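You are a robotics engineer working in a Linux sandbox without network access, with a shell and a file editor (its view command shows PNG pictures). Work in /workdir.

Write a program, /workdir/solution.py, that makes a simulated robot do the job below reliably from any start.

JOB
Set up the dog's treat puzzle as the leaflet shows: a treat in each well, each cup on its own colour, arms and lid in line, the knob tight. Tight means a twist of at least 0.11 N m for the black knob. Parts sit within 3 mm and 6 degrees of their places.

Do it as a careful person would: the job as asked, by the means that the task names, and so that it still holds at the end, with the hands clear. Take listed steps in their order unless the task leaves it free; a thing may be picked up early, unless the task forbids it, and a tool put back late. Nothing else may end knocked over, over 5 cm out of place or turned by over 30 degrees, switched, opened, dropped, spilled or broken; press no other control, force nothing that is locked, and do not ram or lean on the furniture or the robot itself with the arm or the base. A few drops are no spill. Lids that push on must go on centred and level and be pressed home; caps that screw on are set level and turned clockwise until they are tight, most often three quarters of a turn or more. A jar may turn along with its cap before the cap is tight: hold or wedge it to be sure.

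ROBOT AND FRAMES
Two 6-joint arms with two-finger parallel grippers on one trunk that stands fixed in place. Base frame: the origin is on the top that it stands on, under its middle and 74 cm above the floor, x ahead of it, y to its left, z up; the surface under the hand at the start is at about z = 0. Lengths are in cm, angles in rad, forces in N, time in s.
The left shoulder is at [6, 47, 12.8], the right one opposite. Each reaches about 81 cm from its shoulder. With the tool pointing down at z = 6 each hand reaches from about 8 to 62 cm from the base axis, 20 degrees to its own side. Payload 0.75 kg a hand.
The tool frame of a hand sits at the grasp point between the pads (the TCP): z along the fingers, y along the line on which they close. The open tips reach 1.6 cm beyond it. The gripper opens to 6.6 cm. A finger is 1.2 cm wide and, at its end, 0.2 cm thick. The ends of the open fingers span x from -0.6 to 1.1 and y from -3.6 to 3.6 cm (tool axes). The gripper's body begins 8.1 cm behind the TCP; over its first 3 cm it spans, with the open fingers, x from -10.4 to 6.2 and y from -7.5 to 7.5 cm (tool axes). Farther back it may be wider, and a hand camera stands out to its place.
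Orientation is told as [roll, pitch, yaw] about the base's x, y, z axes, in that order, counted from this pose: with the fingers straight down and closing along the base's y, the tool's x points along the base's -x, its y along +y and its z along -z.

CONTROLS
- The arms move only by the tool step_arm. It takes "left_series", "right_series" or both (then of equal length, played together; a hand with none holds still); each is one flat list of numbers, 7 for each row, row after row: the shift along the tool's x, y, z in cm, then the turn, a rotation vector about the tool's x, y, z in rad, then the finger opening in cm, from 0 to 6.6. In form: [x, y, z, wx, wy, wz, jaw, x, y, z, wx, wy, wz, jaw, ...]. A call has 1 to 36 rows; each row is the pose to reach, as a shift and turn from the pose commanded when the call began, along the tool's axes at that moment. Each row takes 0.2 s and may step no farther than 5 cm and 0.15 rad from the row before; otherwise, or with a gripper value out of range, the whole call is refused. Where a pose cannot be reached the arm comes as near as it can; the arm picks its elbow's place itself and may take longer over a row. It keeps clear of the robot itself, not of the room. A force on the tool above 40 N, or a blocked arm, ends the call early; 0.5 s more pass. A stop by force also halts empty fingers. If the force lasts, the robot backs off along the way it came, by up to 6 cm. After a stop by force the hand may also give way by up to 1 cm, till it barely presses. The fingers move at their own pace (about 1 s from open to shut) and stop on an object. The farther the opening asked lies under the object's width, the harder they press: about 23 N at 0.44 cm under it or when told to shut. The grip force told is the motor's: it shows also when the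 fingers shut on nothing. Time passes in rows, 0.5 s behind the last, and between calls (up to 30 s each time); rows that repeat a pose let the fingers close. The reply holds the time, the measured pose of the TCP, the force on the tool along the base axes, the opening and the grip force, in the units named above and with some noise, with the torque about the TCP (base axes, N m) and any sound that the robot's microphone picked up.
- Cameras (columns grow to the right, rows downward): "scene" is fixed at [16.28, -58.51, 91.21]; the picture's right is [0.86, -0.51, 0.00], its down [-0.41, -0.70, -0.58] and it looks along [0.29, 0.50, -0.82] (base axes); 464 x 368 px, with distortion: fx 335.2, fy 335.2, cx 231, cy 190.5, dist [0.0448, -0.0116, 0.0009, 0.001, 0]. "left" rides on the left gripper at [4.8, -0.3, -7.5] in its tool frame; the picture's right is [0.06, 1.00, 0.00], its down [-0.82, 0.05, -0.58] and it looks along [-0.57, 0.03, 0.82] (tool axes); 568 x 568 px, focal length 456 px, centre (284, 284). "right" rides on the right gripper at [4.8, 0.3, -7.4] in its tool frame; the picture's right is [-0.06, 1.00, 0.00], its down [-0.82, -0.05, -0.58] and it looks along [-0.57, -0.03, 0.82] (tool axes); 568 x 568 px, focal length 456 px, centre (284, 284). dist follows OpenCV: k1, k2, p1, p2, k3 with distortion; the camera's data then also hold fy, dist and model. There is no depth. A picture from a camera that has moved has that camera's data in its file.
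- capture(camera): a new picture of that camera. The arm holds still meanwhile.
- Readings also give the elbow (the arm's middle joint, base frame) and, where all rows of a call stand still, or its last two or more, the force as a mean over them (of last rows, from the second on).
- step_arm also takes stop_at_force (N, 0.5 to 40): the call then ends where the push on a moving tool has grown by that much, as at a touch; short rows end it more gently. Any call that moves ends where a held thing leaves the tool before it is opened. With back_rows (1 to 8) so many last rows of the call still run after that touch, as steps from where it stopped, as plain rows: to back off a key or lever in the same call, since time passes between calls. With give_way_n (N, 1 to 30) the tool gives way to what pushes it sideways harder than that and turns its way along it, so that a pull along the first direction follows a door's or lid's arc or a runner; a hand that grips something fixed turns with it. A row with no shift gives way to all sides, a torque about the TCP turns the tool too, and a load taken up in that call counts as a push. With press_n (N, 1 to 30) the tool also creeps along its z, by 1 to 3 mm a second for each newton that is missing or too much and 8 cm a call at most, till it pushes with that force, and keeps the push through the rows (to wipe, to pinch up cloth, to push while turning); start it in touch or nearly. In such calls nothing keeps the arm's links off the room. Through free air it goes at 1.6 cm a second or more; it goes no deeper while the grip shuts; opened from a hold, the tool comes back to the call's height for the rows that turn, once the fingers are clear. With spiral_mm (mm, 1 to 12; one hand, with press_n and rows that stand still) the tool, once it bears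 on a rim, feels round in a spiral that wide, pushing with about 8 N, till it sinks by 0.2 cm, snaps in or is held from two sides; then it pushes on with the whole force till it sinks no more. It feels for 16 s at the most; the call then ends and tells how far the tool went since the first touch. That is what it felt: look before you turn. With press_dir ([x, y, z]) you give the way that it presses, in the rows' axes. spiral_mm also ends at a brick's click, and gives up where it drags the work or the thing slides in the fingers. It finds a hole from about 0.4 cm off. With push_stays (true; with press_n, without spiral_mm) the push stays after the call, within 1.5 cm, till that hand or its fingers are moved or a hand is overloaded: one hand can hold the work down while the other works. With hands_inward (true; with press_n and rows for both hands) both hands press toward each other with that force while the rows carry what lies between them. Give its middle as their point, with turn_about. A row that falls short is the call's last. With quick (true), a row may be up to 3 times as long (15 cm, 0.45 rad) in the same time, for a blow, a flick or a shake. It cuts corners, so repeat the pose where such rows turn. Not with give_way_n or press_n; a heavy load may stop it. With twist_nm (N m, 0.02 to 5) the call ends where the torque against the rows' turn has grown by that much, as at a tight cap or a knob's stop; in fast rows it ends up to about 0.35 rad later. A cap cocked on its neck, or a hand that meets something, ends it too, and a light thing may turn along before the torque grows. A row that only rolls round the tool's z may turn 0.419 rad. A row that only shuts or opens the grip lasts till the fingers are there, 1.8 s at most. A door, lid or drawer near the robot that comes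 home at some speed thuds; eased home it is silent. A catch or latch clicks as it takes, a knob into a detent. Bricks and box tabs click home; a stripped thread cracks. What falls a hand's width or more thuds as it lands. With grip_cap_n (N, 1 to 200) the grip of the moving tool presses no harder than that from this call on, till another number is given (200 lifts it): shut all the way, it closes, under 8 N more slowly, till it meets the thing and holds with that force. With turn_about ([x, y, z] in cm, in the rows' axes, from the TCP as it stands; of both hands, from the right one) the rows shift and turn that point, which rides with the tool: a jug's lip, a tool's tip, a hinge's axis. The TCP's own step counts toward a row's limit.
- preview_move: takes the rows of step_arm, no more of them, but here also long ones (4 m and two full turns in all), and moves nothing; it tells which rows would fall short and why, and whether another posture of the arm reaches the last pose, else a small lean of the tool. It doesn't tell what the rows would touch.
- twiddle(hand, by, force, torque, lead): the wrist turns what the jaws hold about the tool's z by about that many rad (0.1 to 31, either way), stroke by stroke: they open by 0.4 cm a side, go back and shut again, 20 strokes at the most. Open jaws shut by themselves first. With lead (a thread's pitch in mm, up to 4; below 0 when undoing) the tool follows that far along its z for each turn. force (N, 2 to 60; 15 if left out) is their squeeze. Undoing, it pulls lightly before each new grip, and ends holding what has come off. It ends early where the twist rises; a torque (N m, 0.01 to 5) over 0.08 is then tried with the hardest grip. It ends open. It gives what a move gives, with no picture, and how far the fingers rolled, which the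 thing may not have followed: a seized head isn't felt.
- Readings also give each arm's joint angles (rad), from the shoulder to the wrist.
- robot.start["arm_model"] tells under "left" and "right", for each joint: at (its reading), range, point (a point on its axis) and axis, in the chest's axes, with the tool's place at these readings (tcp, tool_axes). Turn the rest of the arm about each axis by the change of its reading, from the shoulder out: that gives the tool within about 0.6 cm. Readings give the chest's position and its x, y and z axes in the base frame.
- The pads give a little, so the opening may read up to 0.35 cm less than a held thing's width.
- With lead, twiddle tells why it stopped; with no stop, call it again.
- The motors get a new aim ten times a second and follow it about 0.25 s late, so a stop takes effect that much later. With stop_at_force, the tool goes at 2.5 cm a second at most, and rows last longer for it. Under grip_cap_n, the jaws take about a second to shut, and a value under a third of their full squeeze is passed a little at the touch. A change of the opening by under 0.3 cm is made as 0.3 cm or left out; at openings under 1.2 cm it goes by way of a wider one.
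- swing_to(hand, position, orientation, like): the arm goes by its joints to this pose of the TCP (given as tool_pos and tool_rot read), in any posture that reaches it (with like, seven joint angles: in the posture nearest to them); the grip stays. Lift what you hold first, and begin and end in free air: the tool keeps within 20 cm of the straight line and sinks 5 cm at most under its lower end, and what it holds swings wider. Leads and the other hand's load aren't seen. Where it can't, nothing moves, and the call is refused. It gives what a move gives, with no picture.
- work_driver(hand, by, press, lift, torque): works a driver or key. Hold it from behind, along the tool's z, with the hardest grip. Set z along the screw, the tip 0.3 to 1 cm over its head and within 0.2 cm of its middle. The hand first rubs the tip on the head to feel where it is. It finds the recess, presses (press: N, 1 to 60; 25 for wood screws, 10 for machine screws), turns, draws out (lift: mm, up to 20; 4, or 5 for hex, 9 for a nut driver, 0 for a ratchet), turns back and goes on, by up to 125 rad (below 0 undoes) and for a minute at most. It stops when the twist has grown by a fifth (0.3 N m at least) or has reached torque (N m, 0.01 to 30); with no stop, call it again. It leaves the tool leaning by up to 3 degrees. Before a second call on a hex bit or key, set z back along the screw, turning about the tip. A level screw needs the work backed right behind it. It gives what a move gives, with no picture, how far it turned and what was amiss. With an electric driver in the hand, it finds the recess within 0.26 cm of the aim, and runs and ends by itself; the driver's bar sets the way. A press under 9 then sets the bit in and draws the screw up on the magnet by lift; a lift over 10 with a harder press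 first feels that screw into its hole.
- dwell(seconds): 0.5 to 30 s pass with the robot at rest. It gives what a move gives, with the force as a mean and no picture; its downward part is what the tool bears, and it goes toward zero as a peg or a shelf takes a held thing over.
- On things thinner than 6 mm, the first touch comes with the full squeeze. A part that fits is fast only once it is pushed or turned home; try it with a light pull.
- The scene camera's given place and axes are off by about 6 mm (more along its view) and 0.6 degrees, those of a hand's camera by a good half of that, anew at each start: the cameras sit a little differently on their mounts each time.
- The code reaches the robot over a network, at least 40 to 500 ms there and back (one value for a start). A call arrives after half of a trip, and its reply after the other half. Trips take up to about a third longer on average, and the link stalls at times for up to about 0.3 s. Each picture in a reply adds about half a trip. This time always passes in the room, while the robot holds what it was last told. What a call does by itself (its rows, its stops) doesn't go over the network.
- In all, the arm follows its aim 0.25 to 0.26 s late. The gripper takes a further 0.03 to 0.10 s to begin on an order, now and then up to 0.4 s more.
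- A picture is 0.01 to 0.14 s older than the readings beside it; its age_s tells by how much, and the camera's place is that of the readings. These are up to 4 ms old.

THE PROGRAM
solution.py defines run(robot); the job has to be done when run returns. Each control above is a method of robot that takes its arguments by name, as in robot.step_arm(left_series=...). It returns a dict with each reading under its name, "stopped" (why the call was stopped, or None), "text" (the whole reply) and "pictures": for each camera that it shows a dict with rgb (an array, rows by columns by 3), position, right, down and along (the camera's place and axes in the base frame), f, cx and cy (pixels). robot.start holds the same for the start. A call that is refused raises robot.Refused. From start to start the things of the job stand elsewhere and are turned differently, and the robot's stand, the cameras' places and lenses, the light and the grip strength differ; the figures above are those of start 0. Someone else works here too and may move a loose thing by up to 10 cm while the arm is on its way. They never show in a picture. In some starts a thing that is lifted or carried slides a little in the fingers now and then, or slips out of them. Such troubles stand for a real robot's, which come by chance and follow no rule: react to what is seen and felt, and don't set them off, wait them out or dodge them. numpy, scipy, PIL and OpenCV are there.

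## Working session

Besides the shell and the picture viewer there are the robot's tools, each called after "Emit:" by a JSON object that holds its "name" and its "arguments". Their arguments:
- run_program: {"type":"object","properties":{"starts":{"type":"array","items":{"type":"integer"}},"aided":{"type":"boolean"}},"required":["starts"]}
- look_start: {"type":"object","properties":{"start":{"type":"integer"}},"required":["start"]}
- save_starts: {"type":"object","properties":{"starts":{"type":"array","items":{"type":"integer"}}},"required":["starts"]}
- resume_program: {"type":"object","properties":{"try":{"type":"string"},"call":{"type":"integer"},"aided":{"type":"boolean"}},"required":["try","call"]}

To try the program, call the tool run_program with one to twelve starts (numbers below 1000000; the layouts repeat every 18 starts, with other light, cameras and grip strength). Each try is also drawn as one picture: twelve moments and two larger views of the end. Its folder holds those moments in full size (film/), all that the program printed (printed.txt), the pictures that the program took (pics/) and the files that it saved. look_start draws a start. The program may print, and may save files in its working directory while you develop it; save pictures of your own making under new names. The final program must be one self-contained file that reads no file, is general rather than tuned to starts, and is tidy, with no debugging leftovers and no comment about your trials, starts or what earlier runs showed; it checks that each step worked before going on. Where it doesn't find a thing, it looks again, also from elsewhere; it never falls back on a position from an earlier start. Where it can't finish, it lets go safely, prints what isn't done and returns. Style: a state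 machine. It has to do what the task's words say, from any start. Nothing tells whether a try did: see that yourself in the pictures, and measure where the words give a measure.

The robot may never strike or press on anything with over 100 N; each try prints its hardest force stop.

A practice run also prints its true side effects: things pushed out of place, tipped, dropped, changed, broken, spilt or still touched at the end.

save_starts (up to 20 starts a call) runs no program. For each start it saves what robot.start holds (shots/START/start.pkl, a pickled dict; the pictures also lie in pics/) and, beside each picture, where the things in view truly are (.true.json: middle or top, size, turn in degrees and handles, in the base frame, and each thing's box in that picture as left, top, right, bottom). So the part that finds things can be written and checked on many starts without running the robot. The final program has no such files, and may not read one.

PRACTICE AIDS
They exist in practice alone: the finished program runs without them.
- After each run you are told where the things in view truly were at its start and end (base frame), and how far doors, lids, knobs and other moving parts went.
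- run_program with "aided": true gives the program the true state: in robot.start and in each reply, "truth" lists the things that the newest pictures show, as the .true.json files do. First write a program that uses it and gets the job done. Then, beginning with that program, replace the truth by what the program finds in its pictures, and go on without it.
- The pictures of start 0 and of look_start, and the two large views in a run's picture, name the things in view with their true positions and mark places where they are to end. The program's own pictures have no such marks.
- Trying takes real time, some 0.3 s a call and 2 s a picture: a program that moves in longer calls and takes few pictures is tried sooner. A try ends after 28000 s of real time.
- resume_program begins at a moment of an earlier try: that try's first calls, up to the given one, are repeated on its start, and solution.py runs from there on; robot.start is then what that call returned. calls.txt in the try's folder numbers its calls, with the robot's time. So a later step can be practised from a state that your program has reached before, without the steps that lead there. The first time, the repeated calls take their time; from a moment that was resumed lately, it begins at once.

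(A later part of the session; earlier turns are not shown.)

```bash
cd /workdir && ls -la . src dev runs && cat src/a_head.py src/b_parts.py
```

```text
.:
total 40
drwxr-xr-x  8 agent agent 4096 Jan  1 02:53 .
drwxr-xr-x 22 root  root  4096 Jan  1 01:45 ..
drwxr-xr-x  2 agent agent 4096 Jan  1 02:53 dev
drwxr-xr-x  2 agent agent 4096 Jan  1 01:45 pics
drwxr-xr-x 11 agent agent 4096 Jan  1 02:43 runs
drwxr-xr-x 20 agent agent 4096 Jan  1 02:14 shots
-rw-r--r--  1 agent agent 5406 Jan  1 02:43 solution.py
drwxr-xr-x  2 agent agent 4096 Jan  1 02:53 src
drwxr-xr-x  3 agent agent 4096 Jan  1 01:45 start0

dev:
total 290028
drwxr-xr-x 2 agent agent      4096 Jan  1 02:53 .
drwxr-xr-x 8 agent agent      4096 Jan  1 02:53 ..
-rw-r--r-- 1 agent agent      1033 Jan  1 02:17 base0.py
-rw-r--r-- 1 agent agent      1470 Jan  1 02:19 base1.py
-rw-r--r-- 1 agent agent 144446695 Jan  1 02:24 cal1.pkl
-rw-r--r-- 1 agent agent      5058 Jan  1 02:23 cal1.py
-rw-r--r-- 1 agent agent 126652487 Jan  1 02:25 cal2.pkl
-rw-r--r-- 1 agent agent      1000 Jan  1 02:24 cal2.py
-rw-r--r-- 1 agent agent      2490 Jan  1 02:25 cal3.py
-rw-r--r-- 1 agent agent      3681 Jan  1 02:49 fing.py
-rw-r--r-- 1 agent agent   2981257 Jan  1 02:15 m_left0.png
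-rw-r--r-- 1 agent agent   3170727 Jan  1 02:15 m_left1.png
-rw-r--r-- 1 agent agent   3091971 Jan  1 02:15 m_right0.png
-rw-r--r-- 1 agent agent   3116425 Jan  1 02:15 m_right1.png
-rw-r--r-- 1 agent agent   4070575 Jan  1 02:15 m_scene0.png
-rw-r--r-- 1 agent agent   4054773 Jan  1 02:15 m_scene1.png
-rw-r--r-- 1 agent agent       525 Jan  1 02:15 mont.py
-rw-r--r-- 1 agent agent      3966 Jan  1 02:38 mot0.py
-rw-r--r-- 1 agent agent      3920 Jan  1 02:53 off.py
-rw-r--r-- 1 agent agent       889 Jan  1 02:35 step.py
-rw-r--r-- 1 agent agent       899 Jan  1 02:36 step2.py
-rw-r--r-- 1 agent agent       782 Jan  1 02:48 step3.py
-rw-r--r-- 1 agent agent   2711287 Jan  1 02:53 v.png
-rw-r--r-- 1 agent agent   2614384 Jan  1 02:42 v2.png

runs:
total 44
drwxr-xr-x 11 agent agent 4096 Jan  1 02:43 .
drwxr-xr-x  8 agent agent 4096 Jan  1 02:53 ..
drwxr-xr-x  3 agent agent 4096 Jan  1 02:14 002_start1
drwxr-xr-x  4 agent agent 4096 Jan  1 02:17 003_start17
drwxr-xr-x  4 agent agent 4096 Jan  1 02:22 004_start1
drwxr-xr-x  4 agent agent 4096 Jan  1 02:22 004_start14
drwxr-xr-x  4 agent agent 4096 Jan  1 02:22 004_start2
drwxr-xr-x  4 agent agent 4096 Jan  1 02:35 005_start3
drwxr-xr-x  4 agent agent 4096 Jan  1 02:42 006_start18
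drwxr-xr-x  4 agent agent 4096 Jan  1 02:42 006_start20
drwxr-xr-x  4 agent agent 4096 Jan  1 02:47 007_start5

src:
total 40
drwxr-xr-x 2 agent agent  4096 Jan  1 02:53 .
drwxr-xr-x 8 agent agent  4096 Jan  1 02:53 ..
-rw-r--r-- 1 agent agent  2462 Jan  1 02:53 a_head.py
-rw-r--r-- 1 agent agent  2565 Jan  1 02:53 b_parts.py
-rw-r--r-- 1 agent agent 14733 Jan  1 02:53 c_vision.py
-rw-r--r-- 1 agent agent  4812 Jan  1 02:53 d_arm.py
"""Sets up the dog's treat puzzle with two soft arms and their hand cameras.

Lengths are in cm, angles in rad. A pose is a pair (position, rotation matrix); the
origin of a part is the middle of its underside. The arms' readings are some degrees
off, so each hand is calibrated on its own fingers and on the puzzle board, and every
grasp and placement is aimed from a fresh close picture.
"""
from dataclasses import dataclass, field

import cv2
import numpy as np
from numpy.linalg import norm
from scipy import ndimage
from scipy.spatial.transform import Rotation

# ---------------------------------------------------------------- geometry

UP = np.array([0.0, 0.0, 1.0])
DOWN = np.diag([-1.0, 1.0, -1.0])


def rz(a):
    c, s = np.cos(a), np.sin(a)
    return np.array([[c, -s, 0.0], [s, c, 0.0], [0.0, 0.0, 1.0]])


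def ry(a):
    c, s = np.cos(a), np.sin(a)
    return np.array([[c, 0.0, s], [0.0, 1.0, 0.0], [-s, 0.0, c]])


def rexp(w):
    return cv2.Rodrigues(np.array(w, float))[0]


def rlog(R):
    return Rotation.from_matrix(R).as_rotvec()


def wrap(a, period=2 * np.pi):
    return (a + period / 2) % period - period / 2


def heading(R):
    """Turn about the vertical of a part, or of a tool that points downward."""
    return np.arctan2(-R[0, 1], R[1, 1])


def lean(R):
    return np.arccos(min(1.0, abs(R[2, 2])))


def attitude(yaw, tilt=0.0):
    """Tool axes with level jaws and the fingers tilted towards the heading yaw."""
    return rz(yaw) @ ry(-tilt) @ DOWN


def compose(a, b):
    return a[0] + a[1] @ b[0], a[1] @ b[1]


def invert(a):
    return -a[1].T @ a[0], a[1].T


def apply(pose, points):
    return pose[0] + np.asarray(points) @ pose[1].T


def raised(pose, dz):
    return pose[0] + dz * UP, pose[1]


def upright(x, y, z, yaw=0.0):
    return np.array([x, y, z], float), rz(yaw)


def circle(radius, z=0.0, x=0.0, y=0.0, n=48):
    t = np.arange(n) * 2 * np.pi / n
    return np.c_[x + radius * np.cos(t), y + radius * np.sin(t), np.full(n, z)]


def slab(half_x, half_y, corner, levels):
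    """Hull points of a rounded box; levels are pairs (height, inset)."""
    return np.vstack([circle(corner - inset, z, sx * (half_x - corner), sy * (half_y - corner), n=24)
                      for z, inset in levels for sx in (-1, 1) for sy in (-1, 1)])


def turned(levels):
    """Hull points of a round thing; levels are pairs (height, radius)."""
    return np.vstack([circle(radius, z) for z, radius in levels])


# ---------------------------------------------------------------- the things

@dataclass
class Shape:
    colour: str
    half_length: float
    half_width: float
    height: float
    hull: np.ndarray
    outline: np.ndarray = None                      # what shows as its colour, if not the hull
    holes: list = field(default_factory=list)       # (x, radius) of rims in the top face
    spots: list = field(default_factory=list)       # (x, y, colour) of discs on the top face
    bite: float = 1.0                               # fingertips this far below the top
    squeeze: float = 15.0                           # N

    @property
    def is_round(self):
        return self.half_length == self.half_width


BOARD_TOP = 2.3
POST_TOP = 10.3
SPOT_RADIUS = 2.9
SPOTS = {"red": (-11.5, -6.2), "yellow": (11.5, -6.2), "blue": (11.5, 6.2), "green": (-11.5, 6.2)}
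ARM_WELL = 4.8
TRAY_TOP = 0.4


def bar(colour, height, holes, bite):
    hull = slab(7.2, 2.4, 1.2, [(0.0, 0.2), (0.2, 0.0), (height - 0.2, 0.0), (height, 0.2)])
    return Shape(colour, 7.2, 2.4, height, hull, holes=holes, bite=bite, squeeze=20.0)


def cup(colour):
    return Shape(colour, 2.35, 2.35, 3.8, turned([(0.0, 2.35), (3.5, 2.35), (3.8, 2.15)]), bite=2.0, squeeze=10.0)


ARM_HOLES = [(0.0, 0.62), (-ARM_WELL, 1.6), (ARM_WELL, 1.6)]
SHAPES = {
    "board": Shape("wood", 15.5, 10.0, BOARD_TOP,
                   slab(15.5, 10.0, 2.5, [(0.0, 0.0), (BOARD_TOP - 0.15, 0.0), (BOARD_TOP, 0.15)]),
                   spots=[(x, y, colour) for colour, (x, y) in SPOTS.items()]),
    "spacer": Shape("pale", 1.8, 1.8, 0.9, turned([(0.0, 1.8), (0.9, 1.8)]), outline=circle(1.77, 0.9), bite=0.72),
    "orange arm": bar("orange", 2.3, ARM_HOLES, 1.9),
    "teal arm": bar("teal", 2.3, ARM_HOLES, 1.9),
    "lid": bar("purple", 1.2, [(0.0, 0.62)], 1.0),
    "knob": Shape("dark", 1.7, 1.7, 2.8, turned([(0.0, 1.0), (1.0, 1.7), (2.6, 1.7), (2.8, 1.5)]), bite=1.6),
    "treat": Shape("brown", 1.2, 1.2, 1.6, turned([(0.0, 1.2), (1.5, 1.2), (1.6, 1.1)]), bite=0.7, squeeze=5.0),
    **{colour + " cup": cup(colour) for colour in SPOTS},
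}

FULL_OPENING = 6.6
TIP = np.array([0.32, 0.0, 1.6])                    # between the fingertips, in the tool frame


def finger_edge(opening, side):
    """The corners that outline a finger in its hand's camera, in the tool frame."""
    corners = np.array([[1.74, 1.56, -2.4], [0.815, 0.166, 1.6], [0.815, 0.0, 1.6],
                        [-0.172, 0.0, 1.6], [-1.586, 0.387, -2.4]])
    return (corners + [0.0, opening / 2, 0.0]) * [1.0, side, 1.0]
```

```bash
cd /workdir && cat src/c_vision.py
```

```text
# ---------------------------------------------------------------- vision

TABLE_TINT = np.array([0.80, 0.91, 1.0])


def sample(image, uv, how=cv2.INTER_LINEAR):
    """Image values at an array of pixels that has two or three axes."""
    grid = np.asarray(uv, np.float32)
    if grid.ndim == 2:
        return sample(image, grid[:, None], how)[:, 0]
    return cv2.remap(image, grid, None, how, borderMode=cv2.BORDER_REPLICATE)


def table_gains(pictures):
    """White balance that gives the table, which fills most of these pictures, its own tint."""
    pixels = np.vstack([p["rgb"][:300:4, 120:450:4].reshape(-1, 3) for p in pictures]).astype(float)
    pixels = pixels[(pixels.min(1) > 70) & (pixels.max(1) < 245)]
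    gains = TABLE_TINT / np.median(pixels / pixels[:, 2:], axis=0)
    return gains / gains.mean()


def colour_masks(image):
    """Which pixels may belong to each colour of thing."""
    soft = cv2.GaussianBlur(image, (0, 0), 0.8)
    h, s, v = cv2.split(cv2.cvtColor(soft, cv2.COLOR_RGB2HSV))
    warmth = (soft[..., 0] + 1) / (soft[..., 2] + 1)
    table = (h > 190) & (h < 235) & (s > 0.09) & (s < 0.37) & (v > 45)
    level = np.median(v[table]) if table.mean() > 0.02 else 160.0
    lit = v > 28
    return {
        "table": table & (v > 0.42 * level),
        "red": lit & ((h < 13) | (h > 340)) & (s > 0.36),
        "orange": lit & (h > 6) & (h < 34) & (s > 0.40),
        "brown": lit & (h > 8) & (h < 34) & (s > 0.38),
        "wood": lit & (h > 24) & (h < 65) & (s > 0.14),
        "yellow": lit & (h > 39) & (h < 64) & (s > 0.52),
        "green": lit & (h > 90) & (h < 160) & (s > 0.25),
        "teal": lit & (h > 162) & (h < 194) & (s > 0.22),
        "blue": lit & (h > 202) & (h < 235) & (s > 0.39),
        "purple": lit & (h > 250) & (h < 305) & (s > 0.2),
        "pale": (warmth > 0.95) & (s < 0.22) & (v > 0.75 * level),
        "dark": (v < 0.25 * level) | ((v < 0.58 * level) & (s < 0.2)),
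    }


class View:
    """A picture with the poses of its camera and of the tool that carries it."""

    def __init__(self, picture, gains):
        self.image = picture["rgb"].astype(np.float32) * np.float32(gains)
        self.focal = picture["f"]
        self.centre = np.array([picture["cx"], picture["cy"]]) - 0.5
        self.size = np.array(self.image.shape[1::-1])
        self.masks = {name: mask.astype(np.float32) for name, mask in colour_masks(self.image).items()}
        self.hidden = np.zeros(self.image.shape[:2], np.uint8)
        self.reading = self.tool = self.camera = None

    def project(self, points):
        q = (points - self.camera[0]) @ self.camera[1]
        return q[..., :2] / np.maximum(q[..., 2:], 0.5) * self.focal + self.centre

    def on_plane(self, uv, z):
        rays = np.c_[(uv - self.centre) / self.focal, np.ones(len(uv))] @ self.camera[1].T
        return self.camera[0] + rays * ((z - self.camera[0][2]) / np.minimum(rays[:, 2:], -0.05))

    def cover(self, points, margin=0, onto=None):
        """Mask of the convex body with these points."""
        mask = np.zeros_like(self.hidden) if onto is None else onto
        hull = cv2.convexHull(np.clip(self.project(points), -8000, 8000).round().astype(np.int32))
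        cv2.fillConvexPoly(mask, hull, 1)
        if margin:
            cv2.polylines(mask, [hull], True, 1, 2 * margin)
        return mask

    def hide_fingers(self, opening):
        for side in (-1, 1):
            edge = finger_edge(opening, side)
            far = np.vstack([edge[0] + 0.95 * (edge[0] - edge[1]), edge[4] + 1.6 * (edge[4] - edge[3])])
            self.cover(apply(self.tool, np.vstack([edge, far, far + [0.0, 3.0 * side, 0.0]])), 4, self.hidden)

    def shows(self, uv, hidden=None):
        inside = np.all((uv > 1) & (uv < self.size - 2), axis=-1)
        return inside & (sample(self.hidden if hidden is None else hidden, uv, cv2.INTER_NEAREST) == 0)

    def jacobian(self, points, normals, pivot):
        """How points move along picture normals when they are shifted, and turned about a pivot."""
        q = (points - self.camera[0]) @ self.camera[1]
        g = np.c_[normals, -(normals * q[:, :2]).sum(1) / q[:, 2]] * (self.focal / q[:, 2:])
        g = g @ self.camera[1].T
        return np.c_[g, np.cross(points - pivot, g)]


def loop_edges(view, loop, count):
    """Even samples of a closed convex loop of points, with outward normals in the picture."""
    loop = np.vstack([loop, loop[:1]])
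    along = np.r_[0.0, np.cumsum(norm(np.diff(loop, axis=0), axis=1))]
    at = (np.arange(count) + 0.5) / count * along[-1]
    points, ahead = (np.column_stack([np.interp(t, along, c) for c in loop.T]) for t in (at, at + 1e-3))
    front = (points - view.camera[0]) @ view.camera[1][:, 2] > 1.5
    uv = view.project(points)
    step = view.project(ahead) - uv
    normals = np.c_[step[:, 1], -step[:, 0]] / (norm(step, axis=1, keepdims=True) + 1e-12)
    normals *= np.sign(((uv - uv.mean(0)) * normals).sum(1))[:, None]
    return points[front], normals[front]


def model_edges(view, shape, pose):
    """Groups (points, normals, colour inside or None, is the outline) that the thing should show."""
    body = apply(pose, shape.hull if shape.outline is None else shape.outline)
    hull = cv2.convexHull(view.project(body).astype(np.float32), returnPoints=False)[:, 0]
    points, normals = loop_edges(view, body[hull], 60 if shape.is_round else 140)
    if shape.spots:
        top = points[:, 2] > pose[0][2] + 0.8 * shape.height
        points, normals = points[top], normals[top]
    groups = [(points, normals, shape.colour, True)]
    for x, radius in shape.holes:
        groups.append((*loop_edges(view, apply(pose, circle(radius, shape.height, x)), 36), None, False))
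    for x, y, colour in shape.spots:
        groups.append((*loop_edges(view, apply(pose, circle(SPOT_RADIUS, shape.height, x, y)), 48), colour, False))
    return [group for group in groups if len(group[0])]


def edge_offsets(view, uv, normals, colour, reach, hidden):
    """Where the edge lies along each normal: (offset in pixels, is in view, was found)."""
    steps = np.linspace(-reach, reach, 4 * int(reach) + 1)
    line = uv[:, None] + steps[None, :, None] * normals[:, None]
    seen = view.shows(line, hidden).all(1)
    found = seen.copy()
    if colour is not None:
        share = sample(view.masks[colour], line)
        found &= (share[:, :3].max(1) > 0.5) & (share[:, -2:].max(1) < 0.5)
    if colour is None or reach < 4:
        profile = sample(view.image, line)
        outer = profile[:, -2:].mean(1)
        contrast = profile[:, :2].mean(1) - outer
        if colour not in (None, "pale", "dark"):    # blind to shadows on the ground
            contrast -= outer * ((contrast * outer).sum(1) / ((outer ** 2).sum(1) + 1))[:, None]
        size = norm(contrast, axis=1)
        share = np.clip(np.einsum("nsc,nc->ns", profile - outer[:, None], contrast) / (size[:, None] ** 2 + 1e-6), 0, 1)
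        found &= size > (22 if colour is None else 8)
    else:
        share = np.maximum.accumulate(share[:, ::-1], axis=1)[:, ::-1]
    return (share.mean(1) - 0.5) * (2 * reach + 0.5), seen, found


@dataclass
class Fit:
    pose: tuple
    twist: np.ndarray           # shift and turn from the guess, about the pivot
    information: np.ndarray     # of the twist, from the picture alone
    seen: float                 # share of the model's edges that is in view
    match: float                # share of those that the picture bears out


def fit_shape(view, shape, guess, spread, reach=14, axes=np.eye(3), pivot=None, hidden=None):
    """Moves a shape from a guessed pose onto its edges in the picture.

    spread holds the expected errors of the guess: three shifts and three turns along axes.
    """
    pivot = guess[0] if pivot is None else pivot
    basis = np.kron(np.eye(2), axes)
    prior = np.diag(np.r_[np.zeros(6), 1 / 0.4 ** 2])
    prior[:6, :6] = basis @ np.diag(1 / np.square(spread)) @ basis.T
    state, pose = np.zeros(7), guess    # the seventh is how much the outline is blurred outward
    for window in [r for r in (40, 28, 20, 14, 14, 9, 6) if r <= reach] + [4, 3, 3]:
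        rows, offsets, seen, found = [], [], [], []
        for points, normals, colour, is_outline in model_edges(view, shape, pose):
            if colour is None and window > 6:
                continue
            offset, in_view, ok = edge_offsets(view, view.project(points), normals, colour, window, hidden)
            rows.append(np.c_[view.jacobian(points, normals, pivot + state[:3]), np.full(len(points), is_outline)])
            offsets.append(offset - state[6] * is_outline)
            seen.append(in_view)
            found.append(ok)
        if not rows:
            return Fit(guess, np.zeros(6), np.zeros((6, 6)), 0.0, 0.0)
        rows, offsets, seen, found = map(np.concatenate, (rows, offsets, seen, found))
        step, noise = np.zeros(7), max(1.0, window / 5)
        for scale in (window, window / 2, window / 4, window / 4):
            weights = found / (1 + ((offsets - rows @ step) / scale) ** 2) / noise ** 2
            information = rows.T @ (rows * weights[:, None])
            step = np.linalg.solve(information + prior, rows.T @ (weights * offsets) - prior @ state)
        state += step
        turn = rexp(state[3:6])
        pose = pivot + state[:3] + turn @ (guess[0] - pivot), turn @ guess[1]
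    good = found & (np.abs(offsets - rows @ step) < 1.3)
    information = information[:6, :6] - np.outer(information[:6, 6], information[6, :6]) / (information + prior)[6, 6]
    return Fit(pose, state[:6], information, seen.mean(), good.sum() / max(seen.sum(), 1))


def blobs(view, colour, z, least_area, hidden):
    """Patches of a colour, each as points on the plane at height z, with its area there."""
    mask = cv2.morphologyEx(np.uint8(view.masks[colour] * (hidden == 0)), cv2.MORPH_OPEN, np.ones((3, 3)))
    for contour in cv2.findContours(mask, cv2.RETR_CCOMP, cv2.CHAIN_APPROX_NONE)[0]:
        if len(contour) > 24 and cv2.contourArea(contour, True) < 0:
            rim = np.float32(view.on_plane(contour[:, 0].astype(float), z)[:, :2])
            area = cv2.contourArea(rim)
            if area > least_area and np.abs(rim).max() < 110:
                yield rim, area


def share_of(view, colour, points, hidden=None):
    """Share of those points in view that show a colour, or None if there are hardly any."""
    uv = view.project(points)
    seen = view.shows(uv, hidden)
    return sample(view.masks[colour], uv)[seen].mean() if seen.sum() >= 4 else None


def find_parts(view, name, z, hidden):
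    """All upright parts of a kind that the picture shows standing at height z."""
    shape = SHAPES[name]
    footprint = 4 * shape.half_length * shape.half_width
    level = shape.height * (1.0 if shape.outline is not None else 0.6)
    fits = []
    for rim, area in blobs(view, shape.colour, z + level, 0.3 * footprint, hidden):
        (x, y), (a, b), angle = cv2.minAreaRect(rim)
        if area > 4 * footprint or max(a, b) > 2 * shape.half_length + 3 * shape.height:
            continue
        yaw, slack = np.radians(angle + 90 * (b > a)), max(0.0, shape.half_length - max(a, b) / 2)
        shifts = (-slack, slack) if slack > 0.7 and not shape.is_round else (0.0,)
        tries = []
        for shift in shifts:
            guess = upright(x + shift * np.cos(yaw), y + shift * np.sin(yaw), z, yaw)
            reach = view.focal * 0.9 / norm(guess[0] - view.camera[0])
            spread = [2, 2, 0.25, 1e-3, 1e-3, 1e-3 if shape.is_round else 0.3]
            tries.append(fit_shape(view, shape, guess, spread, reach, hidden=hidden))
        best = max(tries, key=lambda fit: fit.match)
        if best.match > 0.55 and best.seen > 0.45 and abs(best.twist[2]) < 0.9:
            fits.append(best)
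    return fits


def guess_board(view, hidden):
    """Board poses that pairs of coloured discs on wood suggest."""
    spots = []
    for colour, place in SPOTS.items():
        for rim, area in blobs(view, colour, BOARD_TOP, 7.0, hidden):
            middle, radius = cv2.minEnclosingCircle(rim)
            wood = share_of(view, "wood", circle(radius + 0.4, BOARD_TOP, *middle), hidden)
            if radius < 5.5 and wood is not None and wood > 0.5:
                spots.append((area, np.array(middle), np.array(place)))
    spots.sort(key=lambda spot: -spot[0])
    for i, (_, a, place_a) in enumerate(spots):
        for _, b, place_b in spots[:i]:
            apart, true_apart = complex(*(a - b)), complex(*(place_a - place_b))
            if abs(true_apart) > 0 and abs(abs(apart / true_apart) - 1) < 0.2:
                yaw = np.angle(apart / true_apart)
                yield upright(*((a + b) / 2 - rz(yaw)[:2, :2] @ (place_a + place_b) / 2), 0.0, yaw)


def fit_mount(view, opening):
    """The camera's shift on its mount, from the outline of the open fingers; None if unclear.

    The view has the tool frame for its world.
    """
    grey = view.image.max(2)
    home, shift, share = view.camera, np.zeros(3), np.linspace(0.08, 0.92, 16)[:, None]
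    for reach in (45, 30, 15, 8, 4, 3, 3):
        view.camera = home[0] + shift, home[1]
        rows, offsets = [], []
        for side in (-1, 1):
            corners = finger_edge(opening, side)
            for k in (0, 2, 3):
                a, b = corners[k], corners[k + 1]
                points = a + share * (b - a)
                step = np.diff(view.project(np.array([a, b])), axis=0)[0]
                normals = np.tile(side * np.array([-step[1], step[0]]) / norm(step), (len(points), 1))
                steps = np.linspace(-reach, reach, 4 * reach + 1)
                line = view.project(points)[:, None] + steps[None, :, None] * normals[:, None]
                profile = sample(grey, line)
                dark, light = profile[:, :2].mean(1, keepdims=True), profile[:, -2:].mean(1, keepdims=True)
                ok = view.shows(line).all(1) & (dark[:, 0] < 0.55 * light[:, 0]) & (light[:, 0] > 70)
                inside = np.clip((light - profile) / (light - dark + 1e-6), 0, 1)
                inside = inside > 0.5 if reach > 4 else inside
                rows.append(-view.jacobian(points, normals, np.zeros(3))[ok, :3])
                offsets.append(((inside.mean(1) - 0.5) * (2 * reach + 0.5))[ok])
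        rows, offsets, step = np.vstack(rows), np.concatenate(offsets), np.zeros(3)
        for scale in (reach, reach / 2, reach / 4):
            weights = 1 / (1 + ((offsets - rows @ step) / scale) ** 2)
            step = np.linalg.solve(rows.T @ (rows * weights[:, None]) + 5 * np.eye(3), rows.T @ (weights * offsets))
        shift += step
    return shift if np.sum(np.abs(offsets - rows @ step) < 1.2) > 55 else None
```

```bash
cd /workdir && cat src/d_arm.py dev/off.py dev/mot0.py
```

```text
# ---------------------------------------------------------------- the arms

class Arm:
    """Kinematics of one arm, in the frame of its own readings."""

    def __init__(self, start, name):
        model = start["arm_model"][name]
        points = np.array(model["point"])
        upper = points[3] - points[1]
        self.shoulder = points[1] + start["chest position"]
        self.upper, self.fore, self.hand = norm(upper), norm(points[5] - points[3]), norm(model["tcp"] - points[5])
        self.bend = np.arctan2(np.cross(UP, upper) @ model["axis"][1], upper[2]) - model["at"][1]
        self.limits = np.array(model["range"])[[0, 1, 3, 4, 5, 6]]
        self.side = np.sign(self.shoulder[1])

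    def forward(self, q):
        swivel = rz(q[0])
        fore = swivel @ ry(q[1] + q[2])
        tool = fore @ rz(q[3]) @ ry(q[4]) @ rz(q[5])
        upper = swivel @ ry(q[1] + self.bend)
        return self.shoulder + self.upper * upper[:, 2] + self.fore * fore[:, 2] + self.hand * tool[:, 2], tool

    def inverse(self, pose):
        wrist = pose[0] - self.hand * pose[1][:, 2] - self.shoulder
        cosine = (wrist @ wrist - self.upper ** 2 - self.fore ** 2) / (2 * self.upper * self.fore)
        elbow = np.arccos(np.clip(cosine, -1.0, 1.0))
        swivel = np.arctan2(wrist[1], wrist[0])
        lift = (np.arctan2(norm(wrist[:2]), wrist[2]) - self.bend
                - np.arctan2(self.fore * np.sin(elbow), self.upper + self.fore * np.cos(elbow)))
        w = (rz(swivel) @ ry(lift + elbow + self.bend)).T @ pose[1]
        return np.array([swivel, lift, elbow + self.bend, np.arctan2(w[1, 2], w[0, 2]),
                         np.arccos(np.clip(w[2, 2], -1.0, 1.0)), np.arctan2(w[2, 1], -w[2, 0])])

    def margin(self, q):
        """How far the joints are from their limits and the elbow from being stretched."""
        return min((q - self.limits[:, 0]).min(), (self.limits[:, 1] - q).min(), q[2] - self.bend - 0.25)

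    def loads(self, q):
        """Levers of the weight about shoulder and elbow, as shares of the longest."""
        fore, hand = np.sin(q[1] + q[2]), np.sin(q[1] + q[2] + q[4])
        return np.array([0.55 * np.sin(q[1] + self.bend) + 0.35 * fore + 0.1 * hand, 0.8 * fore + 0.2 * hand])

    def azimuth(self, point):
        return np.arctan2(point[1] - self.shoulder[1], point[0] - self.shoulder[0])

    def polar(self, azimuth, radius, z):
        return np.r_[self.shoulder[:2] + radius * np.array([np.cos(azimuth), np.sin(azimuth)]), z]


class Calibration:
    """Kalman filter over the errors of both arms and the pose of the board.

    Per arm: six joint offsets, two sags, the shift of its foot, and shift and turn of its camera.
    """

    SPREAD = np.r_[0.02, 0.012, 0.012, 0.05, 0.025, 0.05, 0.01, 0.01, 0.3, 0.3, 0.2, [0.04] * 3, [0.006] * 3]
    VIEW_NOISE = np.diag(np.square([0.04] * 3 + [0.002] * 3))
    SIZE = len(SPREAD)

    def __init__(self):
        self.state = np.zeros(2 * self.SIZE + 3)
        self.cov = np.diag(np.square(np.r_[self.SPREAD, self.SPREAD, 1.0, 1.0, 1.0]))

    def of(self, index, state=None):
        return (self.state if state is None else state)[index * self.SIZE:(index + 1) * self.SIZE]

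    @property
    def board(self):
        x, y, yaw = self.state[-3:]
        return upright(x, y, 0.0, yaw)

    def loosen_board(self, shift, turn):
        self.cov[-3:, -3:] += np.diag(np.square([shift, shift, turn]))

    def restart_board(self, pose):
        self.state[-3:] = *pose[0][:2], heading(pose[1])
        self.cov[-3:, :] = self.cov[:, -3:] = 0.0
        self.loosen_board(5.0, 0.3)

    def update(self, hand, view, guess, fit):
        """Takes in a fit of the board, made from the pose guess about the view's tool point."""
        pivot = view.tool[0].copy()
        seen_at = compose(invert(view.camera), fit.pose)
        camera = view.camera

        def miss(state):
            x, y, yaw = state[-3:]
            expected = compose(camera, compose(invert(hand.poses(view.reading, state)[1]), upright(x, y, 0.0, yaw)))
            change = compose(compose(camera, seen_at), invert(expected))
            return np.r_[apply(change, pivot) - pivot, rlog(change[1])]

        weight = fit.information @ np.linalg.inv(np.eye(6) + self.VIEW_NOISE @ fit.information)
        state = self.state.copy()
        for _ in range(2):
            residual = miss(state)
            slope = np.column_stack([(residual - miss(state + 1e-4 * e)) / 1e-4 for e in np.eye(len(state))])
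            cov = np.linalg.inv(np.linalg.inv(self.cov) + slope.T @ weight @ slope)
            state = self.state + cov @ slope.T @ weight @ (residual + slope @ (state - self.state))
        self.state, self.cov = state, (cov + cov.T) / 2
        view.tool, view.camera = hand.poses(view.reading)
        return miss(state)


import pickle,sys,numpy as np
exec(''.join(open(f'/workdir/src/{n}.py').read() for n in ('a_head','b_parts','c_vision','d_arm')))
np.set_printoptions(precision=2,suppress=True,linewidth=220)
def cam_of(pic):
    u,_,v=np.linalg.svd(np.c_[pic['right'],pic['down'],pic['along']]); return np.array(pic['position'],float),u@v
def read_of(r,h): return np.array(r[h+'_tool_pos']),Rotation.from_euler('xyz',r[h+'_tool_rot']).as_matrix()@DOWN
class OH:
    def __init__(s,start,name,i,cal):
        s.arm=Arm(start,name); s.i=i; s.cal=cal; s.name=name
        s.mount=compose(invert(read_of(start,name)),cam_of(start['pictures'][name])); s.shift=np.zeros(3); s.gains=np.ones(3)
    def poses(s,reading,state=None):
        e=s.cal.of(s.i,state); q=s.arm.inverse(reading); dq=e[:6].copy(); dq[1:3]+=e[6:8]*s.arm.loads(q)
        p,R=s.arm.forward(q+dq); tool=(p+e[8:11],R)
        return tool,compose(tool,(s.mount[0]+s.shift+e[11:14],rexp(e[14:17])@s.mount[1]))
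    def view(s,e):
        v=View(e['pic'],s.gains); v.reading=compose(cam_of(e['pic']),invert(s.mount)); v.tool,v.camera=s.poses(v.reading); v.hide_fingers(e['r'][s.name+'_opening']); return v
def draw(v,items,k=2):
    im=cv2.resize(np.clip(v.image,0,255).astype(np.uint8)[:,:,::-1],None,fx=k,fy=k,interpolation=cv2.INTER_CUBIC)
    for sh,pose in items:
        for P,n,c,o in model_edges(v,sh,pose):
            for u in v.project(P): cv2.circle(im,tuple(int(round(x)) for x in (u+.5)*k-.5),1,(255,0,255) if c else (0,255,0),-1)
    return im
def calibrate(D,verbose=False):
    cal=Calibration(); H={n:OH(D['start'],n,i,cal) for i,n in enumerate(('left','right'))}; log=D['log']; have=False
    for n,h in H.items():
        sv=[e for e in log if e['hand']==n and e['tag']=='survey']; h.gains=table_gains([e['pic'] for e in sv]); S=[]
        for e in sv:
            v=View(e['pic'],h.gains); v.camera=h.mount; s=fit_mount(v,e['r'][n+'_opening'])
            if s is not None: S.append(s)
        h.shift=np.median(S,0)
        if verbose: print(n,h.gains,'shift',h.shift,len(S),np.std(S,0))
    for e in [e for e in log if e['tag']=='board']+[e for e in log if e['tag']=='survey']:
        h=H[e['hand']]; v=h.view(e); best=None
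        for g in guess_board(v,v.hidden):
            f=fit_shape(v,SHAPES['board'],g,[3,3,1.5,.1,.1,.2],28,pivot=v.tool[0])
            if best is None or f.match>best[1].match: best=g,f
        if best is None or best[1].match<0.6:
            if verbose: print(e['tag'],h.name,'none',best and best[1].match)
            continue
        if not have: cal.restart_board(best[1].pose); have=True
        r=cal.update(h,v,*best)
        if verbose: print(e['tag'],h.name,'seen %.2f match %.2f'%(best[1].seen,best[1].match),r[:3],np.degrees(r[3:]),cal.state[-3:-1],'%.1f'%np.degrees(cal.state[-1]))
    return cal,H
if __name__=='__main__':
  for run in sys.argv[1:]:
    D=pickle.load(open(f'runs/{run}/log.pkl','rb')); cal,H=calibrate(D,True); print(D['T']['puzzle board'])
    for i in (0,1): e=cal.of(i); print(np.degrees(e[:8]),e[8:14],np.degrees(e[14:]))
    ims=[]
    for e in D['log']:
        if not e['tag'].startswith('close'): continue
        nm=e['tag'][6:]; T=D['T'][nm]; nm={'white spacer':'spacer','purple puzzle lid':'lid'}.get(nm,'treat' if 'treat' in nm else nm.replace('puzzle ',''))
        v=H[e['hand']].view(e); F=find_parts(v,nm,TRAY_TOP*(nm=='treat'),v.hidden)
        if not F: print(nm,'NONE'); ims.append(draw(v,[])[:760,240:900]); continue
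        f=min(F,key=lambda f:norm(f.pose[0][:2]-T['centre'][:2])); print(nm,len(F),'err',f.pose[0][:2]-T['centre'][:2],'dz %.2f yaw %.1f seen %.2f match %.2f'%(f.twist[2],wrap(np.degrees(heading(f.pose[1]))-T['yaw'],180)*(not SHAPES[nm].is_round),f.seen,f.match))
        ims.append(draw(v,[(SHAPES[nm],f.pose) for f in F])[:760,240:900])
    ims=[ims[i] for i in (0,2,4,6,8,-2)]
    cv2.imwrite('dev/v.png',np.vstack([np.hstack(ims[:3]),np.hstack(ims[3:])]))
import numpy as np, cv2, pickle
from scipy.spatial.transform import Rotation
norm=np.linalg.norm
DOWN = np.diag([-1.0, 1.0, -1.0])
def rz(a):
    c,s=np.cos(a),np.sin(a); return np.array([[c,-s,0],[s,c,0],[0,0,1.]])
def ry(a):
    c,s=np.cos(a),np.sin(a); return np.array([[c,0,s],[0,1.,0],[-s,0,c]])
def rexp(w): return Rotation.from_rotvec(w).as_matrix()
def rlog(R): return Rotation.from_matrix(R).as_rotvec()
def wrap(a): return (a+np.pi)%(2*np.pi)-np.pi
def attitude(yaw,tilt=0.): return rz(yaw)@ry(-tilt)@DOWN
def heading(R): return np.arctan2(-R[0,1],R[1,1])
LOG=[]
class Arm:
    def __init__(s,robot,name):
        s.robot,s.name=robot,name; s.reply=robot.start
        m=robot.start['arm_model'][name]; pts=np.array(m['point'])
        s.shoulder=pts[1]+robot.start['chest position']
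        u=pts[3]-pts[1]; s.upper,s.fore,s.hand=norm(u),norm(pts[5]-pts[3]),norm(m['tcp']-pts[5])
        s.bend=np.arccos(u[2]/s.upper)-m['at'][1]
        s.limits=np.array(m['range'])[[0,1,3,4,5,6]]
        s.side=np.sign(s.shoulder[1]); s.jaw=6.6; s.lag=np.zeros(6)
    def fk(s,q):
        A=rz(q[0]); B=A@ry(q[1]+q[2]); R=B@rz(q[3])@ry(q[4])@rz(q[5])
        return s.shoulder+s.upper*(A@ry(q[1]+s.bend))[:,2]+s.fore*B[:,2]+s.hand*R[:,2],R
    def ik(s,p,R):
        w=p-s.hand*R[:,2]-s.shoulder; d=norm(w)
        e=np.arccos(np.clip((d*d-s.upper**2-s.fore**2)/(2*s.upper*s.fore),-1,1))
        q0=np.arctan2(w[1],w[0]); q1=np.arctan2(np.hypot(w[0],w[1]),w[2])-np.arctan2(s.fore*np.sin(e),s.upper+s.fore*np.cos(e))-s.bend; q2=e+s.bend
        W=(rz(q0)@ry(q1+q2)).T@R
        return np.array([q0,q1,q2,np.arctan2(W[1,2],W[0,2]),np.arccos(np.clip(W[2,2],-1,1)),np.arctan2(W[2,1],-W[2,0])])
    def ok(s,p,R):
        q=s.ik(p,R); return q[2]>s.bend+0.3 and np.all(q>s.limits[:,0]+0.08) and np.all(q<s.limits[:,1]-0.08)
    def pose(s):
        return np.array(s.reply[s.name+'_tool_pos']),Rotation.from_euler('xyz',s.reply[s.name+'_tool_rot']).as_matrix()@DOWN
    def azimuth(s,p): return np.arctan2(p[1]-s.shoulder[1],p[0]-s.shoulder[0])
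    def band(s,q):
        p,R=s.fk(q); r=norm((p-s.shoulder)[:2])
        return np.array([7,np.interp(r,[25,52],[7.5,13.5]),7,5,2,5.5])*1e-3
    def follow(s,path,gain=1.0,**kw):
        q0=s.ik(*s.pose()); p0,R0=s.fk(q0+s.lag); lag=s.lag.copy(); last=q0.copy(); rows=[]
        for p,R in path:
            q=s.ik(p,R); mv=np.abs(q-last)>[.0008,.0008,.001,.003,.002,.003]
            lag[mv]=(gain*s.band(q)*np.sign(q-last))[mv]; last[mv]=q[mv]
            pc,Rc=s.fk(last+lag); rows+=[*(R0.T@(pc-p0)),*rlog(R0.T@Rc),s.jaw]
        s.reply=s.robot.step_arm(**{s.name+'_series':[float(x) for x in rows]},**kw)
        q1=s.ik(*s.pose()); b=s.band(q1)
        s.lag=np.where(np.abs(q1-q0)>0.003,lag,np.clip(last+lag-q1,-b,b))
    def travel(s,p,R,step=3.0):
        def polar(p,R):
            az=s.azimuth(p); h=heading(R)
            return np.r_[az,norm((p-s.shoulder)[:2]),p[2],wrap(h-az),rlog(rz(-h)@R@DOWN)]
        while True:
            a,b=polar(*s.pose()),polar(p,R); d=b-a
            n=int(np.ceil(max(norm([d[0]*max(a[1],b[1]),d[1],d[2]])/step,(abs(d[0]+d[3])+norm(d[4:]))/0.1,1)))
            path=[]
            for i in range(1,min(n,36)+1):
                v=a+d*i/n; path.append((np.r_[s.shoulder[:2]+v[1]*np.array([np.cos(v[0]),np.sin(v[0])]),v[2]],rz(v[0]+v[3])@rexp(v[4:])@DOWN))
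            s.follow(path)
            if n<=36: return
    def settle(s,p,R,tol=0.06,tries=8):
        h=[]
        for i in range(tries):
            e=norm(s.pose()[0]-p); h.append(round(e,2))
            if e<tol: break
            s.follow([(p,R)],gain=0.85)
        return h
    def set_jaw(s,j):
        s.jaw=j; s.reply=s.robot.step_arm(**{s.name+'_series':[0,0,0,0,0,0,j]})
    def snap(s,tag=''):
        c=s.robot.capture(camera=s.name)
        LOG.append(dict(tag=tag,hand=s.name,r={k:v for k,v in s.reply.items() if k not in('pictures','truth')},pic=c['pictures'][s.name],truth=c.get('truth')))
        return c
```

```bash
cd /workdir && python3 dev/off.py 006_start18 2>&1 | tail -70; cat solution.py | tail -50
```

```text
left [0.96 1.   1.03] shift [-0.35 -0.32  0.15] 4 [0. 0. 0.]
right [0.97 1.   1.03] shift [ 0.06 -0.09 -0.54] 5 [0.   0.   0.01]
board left seen 0.67 match 0.92 [ 0.  0. -0.] [-0.02  0.01 -0.  ] [41.12 -1.89] -85.9
board left none None
board left none 0.5708333333333333
board left seen 0.78 match 0.70 [-0.04 -0.03 -0.03] [ 0.03 -0.11  0.02] [40.88 -2.24] -87.9
board left seen 0.57 match 1.00 [0.01 0.   0.07] [-0.05  0.07  0.04] [40.88 -2.22] -88.1
board right seen 0.59 match 0.83 [-0.01 -0.04 -0.03] [ 0.1  -0.06  0.04] [39.86 -3.11] -89.3
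board right seen 0.76 match 0.68 [-0.05  0.05 -0.01] [-0.08 -0.11  0.02] [39.78 -3.25] -89.3
board right seen 0.60 match 0.62 [-0.06 -0.1  -0.01] [ 0.22 -0.17  0.  ] [39.73 -3.29] -89.3
board right seen 0.60 match 1.00 [-0.02 -0.    0.01] [-0.01 -0.06 -0.02] [39.7  -3.31] -89.3
board right seen 0.77 match 0.84 [ 0.   -0.   -0.01] [0.04 0.04 0.  ] [39.71 -3.31] -89.3
survey left none None
survey left none None
survey left none None
survey left none None
survey left seen 0.64 match 0.79 [ 0.52  0.14 -0.34] [-0.72  0.5  -0.09] [39.67 -3.29] -89.4
survey right none None
survey right none None
survey right none None
survey right seen 0.89 match 0.73 [ 0.56 -0.23 -0.29] [0.57 0.46 0.55] [39.74 -3.29] -89.3
survey right none None
{'name': 'puzzle board', 'centre': [39.9, -3.3, 5.2], 'size': [31.0, 20.0, 10.3], 'yaw': -89.0, 'tilt': 0, 'foot_top_z': [0.0, 10.3]}
[-1.41  0.6   0.34  4.61  1.01  2.37 -0.35 -0.28] [-0.   -0.31 -0.02 -0.   -0.03  0.01] [-0.35  0.12  0.24]
[ 0.36  0.13 -0.24 -2.76  1.43  0.49 -0.    0.08] [-0.    0.3   0.04  0.02  0.04  0.  ] [-0.04  0.11 -0.25]
spacer 1 err [-0.47  0.06] dz -0.03 yaw 0.0 seen 1.00 match 1.00
spacer 1 err [-0.5   0.07] dz 0.07 yaw 0.0 seen 1.00 match 0.93
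orange arm 1 err [-0.33 -0.08] dz 0.04 yaw 0.4 seen 0.78 match 0.85
orange arm 1 err [-0.33 -0.03] dz 0.08 yaw 0.4 seen 0.76 match 0.88
teal arm 1 err [-0.42 -0.09] dz -0.13 yaw -0.4 seen 0.79 match 0.88
teal arm 1 err [-0.44 -0.08] dz -0.12 yaw -0.4 seen 0.75 match 0.90
lid 1 err [-0.47  0.26] dz -0.19 yaw -0.2 seen 0.75 match 0.83
lid 1 err [-0.59 -0.09] dz 0.17 yaw -0.1 seen 0.69 match 0.98
red cup 1 err [-0.14  0.26] dz -0.44 yaw 0.0 seen 1.00 match 0.82
red cup 1 err [-0.04  0.17] dz -0.42 yaw -0.0 seen 0.95 match 0.93
yellow cup 1 err [-0.17 -0.32] dz -0.11 yaw 0.0 seen 0.95 match 0.81
yellow cup 1 err [-0.12 -0.54] dz -0.31 yaw -0.0 seen 0.78 match 0.94
green cup 1 err [-0.17  0.02] dz -0.36 yaw -0.0 seen 1.00 match 0.82
green cup 1 err [-0.13 -0.14] dz -0.34 yaw 0.0 seen 1.00 match 0.95
treat 3 err [-0.19 -0.1 ] dz -0.26 yaw -0.0 seen 1.00 match 1.00
treat 6 err [-0.17 -0.27] dz -0.32 yaw 0.0 seen 1.00 match 1.00
treat 4 err [-0.13 -0.07] dz -0.27 yaw -0.0 seen 1.00 match 1.00
treat 8 err [-0.12 -0.24] dz -0.32 yaw 0.0 seen 1.00 match 1.00
blue cup 1 err [-0.16  0.2 ] dz -0.34 yaw -0.0 seen 1.00 match 1.00
blue cup 1 err [-0.12  0.1 ] dz -0.32 yaw 0.0 seen 0.87 match 1.00
        s.lag=np.where(np.abs(q1-q0)>0.003,lag,np.clip(last+lag-q1,-b,b))
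    def travel(s,p,R,step=3.0):
        def polar(p,R):
            az=s.azimuth(p); h=heading(R)
            return np.r_[az,norm((p-s.shoulder)[:2]),p[2],wrap(h-az),rlog(rz(-h)@R@DOWN)]
        while True:
            a,b=polar(*s.pose()),polar(p,R); d=b-a
            n=int(np.ceil(max(norm([d[0]*max(a[1],b[1]),d[1],d[2]])/step,(abs(d[0]+d[3])+norm(d[4:]))/0.1,1)))
            path=[]
            for i in range(1,min(n,36)+1):
                v=a+d*i/n; path.append((np.r_[s.shoulder[:2]+v[1]*np.array([np.cos(v[0]),np.sin(v[0])]),v[2]],rz(v[0]+v[3])@rexp(v[4:])@DOWN))
            s.follow(path)
            if n<=36: return
    def settle(s,p,R,tol=0.06,tries=8):
        h=[]
        for i in range(tries):
            e=norm(s.pose()[0]-p); h.append(round(e,2))
            if e<tol: break
            s.follow([(p,R)],gain=0.85)
        return h
    def set_jaw(s,j):
        s.jaw=j; s.reply=s.robot.step_arm(**{s.name+'_series':[0,0,0,0,0,0,j]})
    def snap(s,tag=''):
        c=s.robot.capture(camera=s.name)
        LOG.append(dict(tag=tag,hand=s.name,r={k:v for k,v in s.reply.items() if k not in('pictures','truth')},pic=c['pictures'][s.name],truth=c.get('truth')))
        return c
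def run(robot):
    A={n:Arm(robot,n) for n in ('left','right')}
    def at(a,az,r,z): return np.r_[a.shoulder[:2]+r*np.array([np.cos(az),np.sin(az)]),z]
    def park(a): a.travel(at(a,a.side*0.3,22,30),attitude(a.side*0.3,-0.2))
    for a in A.values(): park(a)
    rng=np.random.default_rng(0); out=[]
    a=A['left']
    for r in (52,):
        a.travel(at(a,-0.9,r,15),attitude(-0.9))
        for nrow,hold in ((1,0),(3,0),(6,0),(1,3)):
            for k in range(60):
                q0=a.ik(*a.pose()); p0,R0=a.fk(q0)
                home=a.ik(at(a,-0.9,r,15),attitude(-0.9))
                dq=rng.uniform(-0.018,0.018,6)*(rng.random(6)<0.8)+0.1*(home-q0); rows=[]
                for i in list(range(1,nrow+1))+[nrow]*hold:
                    pc,Rc=a.fk(q0+dq*i/nrow); rows+=[*(R0.T@(pc-p0)),*rlog(R0.T@Rc),6.6]
                a.reply=robot.step_arm(left_series=[float(x) for x in rows])
                out.append((r,nrow,hold,dq,q0,a.ik(*a.pose()),a.reply['left_contact_force'],a.reply['left_moment']))
    b=A['right']; park(a)
    b.travel(np.array([13.1,-12,16]),attitude(1.4))
    p0,R0=b.pose()
    for p,R in (([13.1,-9.9,3],attitude(1.4)),([13.1,-9.9,3],attitude(0.5)),([70,0,3],attitude(0.5)),([14,-40,3],attitude(0.5))):
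        v=robot.preview_move(right_series=[float(x) for x in [*(R0.T@(np.array(p)-p0)),*rlog(R0.T@R),6.6]]); print({k:x for k,x in v.items() if k!='text'})
    pickle.dump(out,open('log.pkl','wb'))
```

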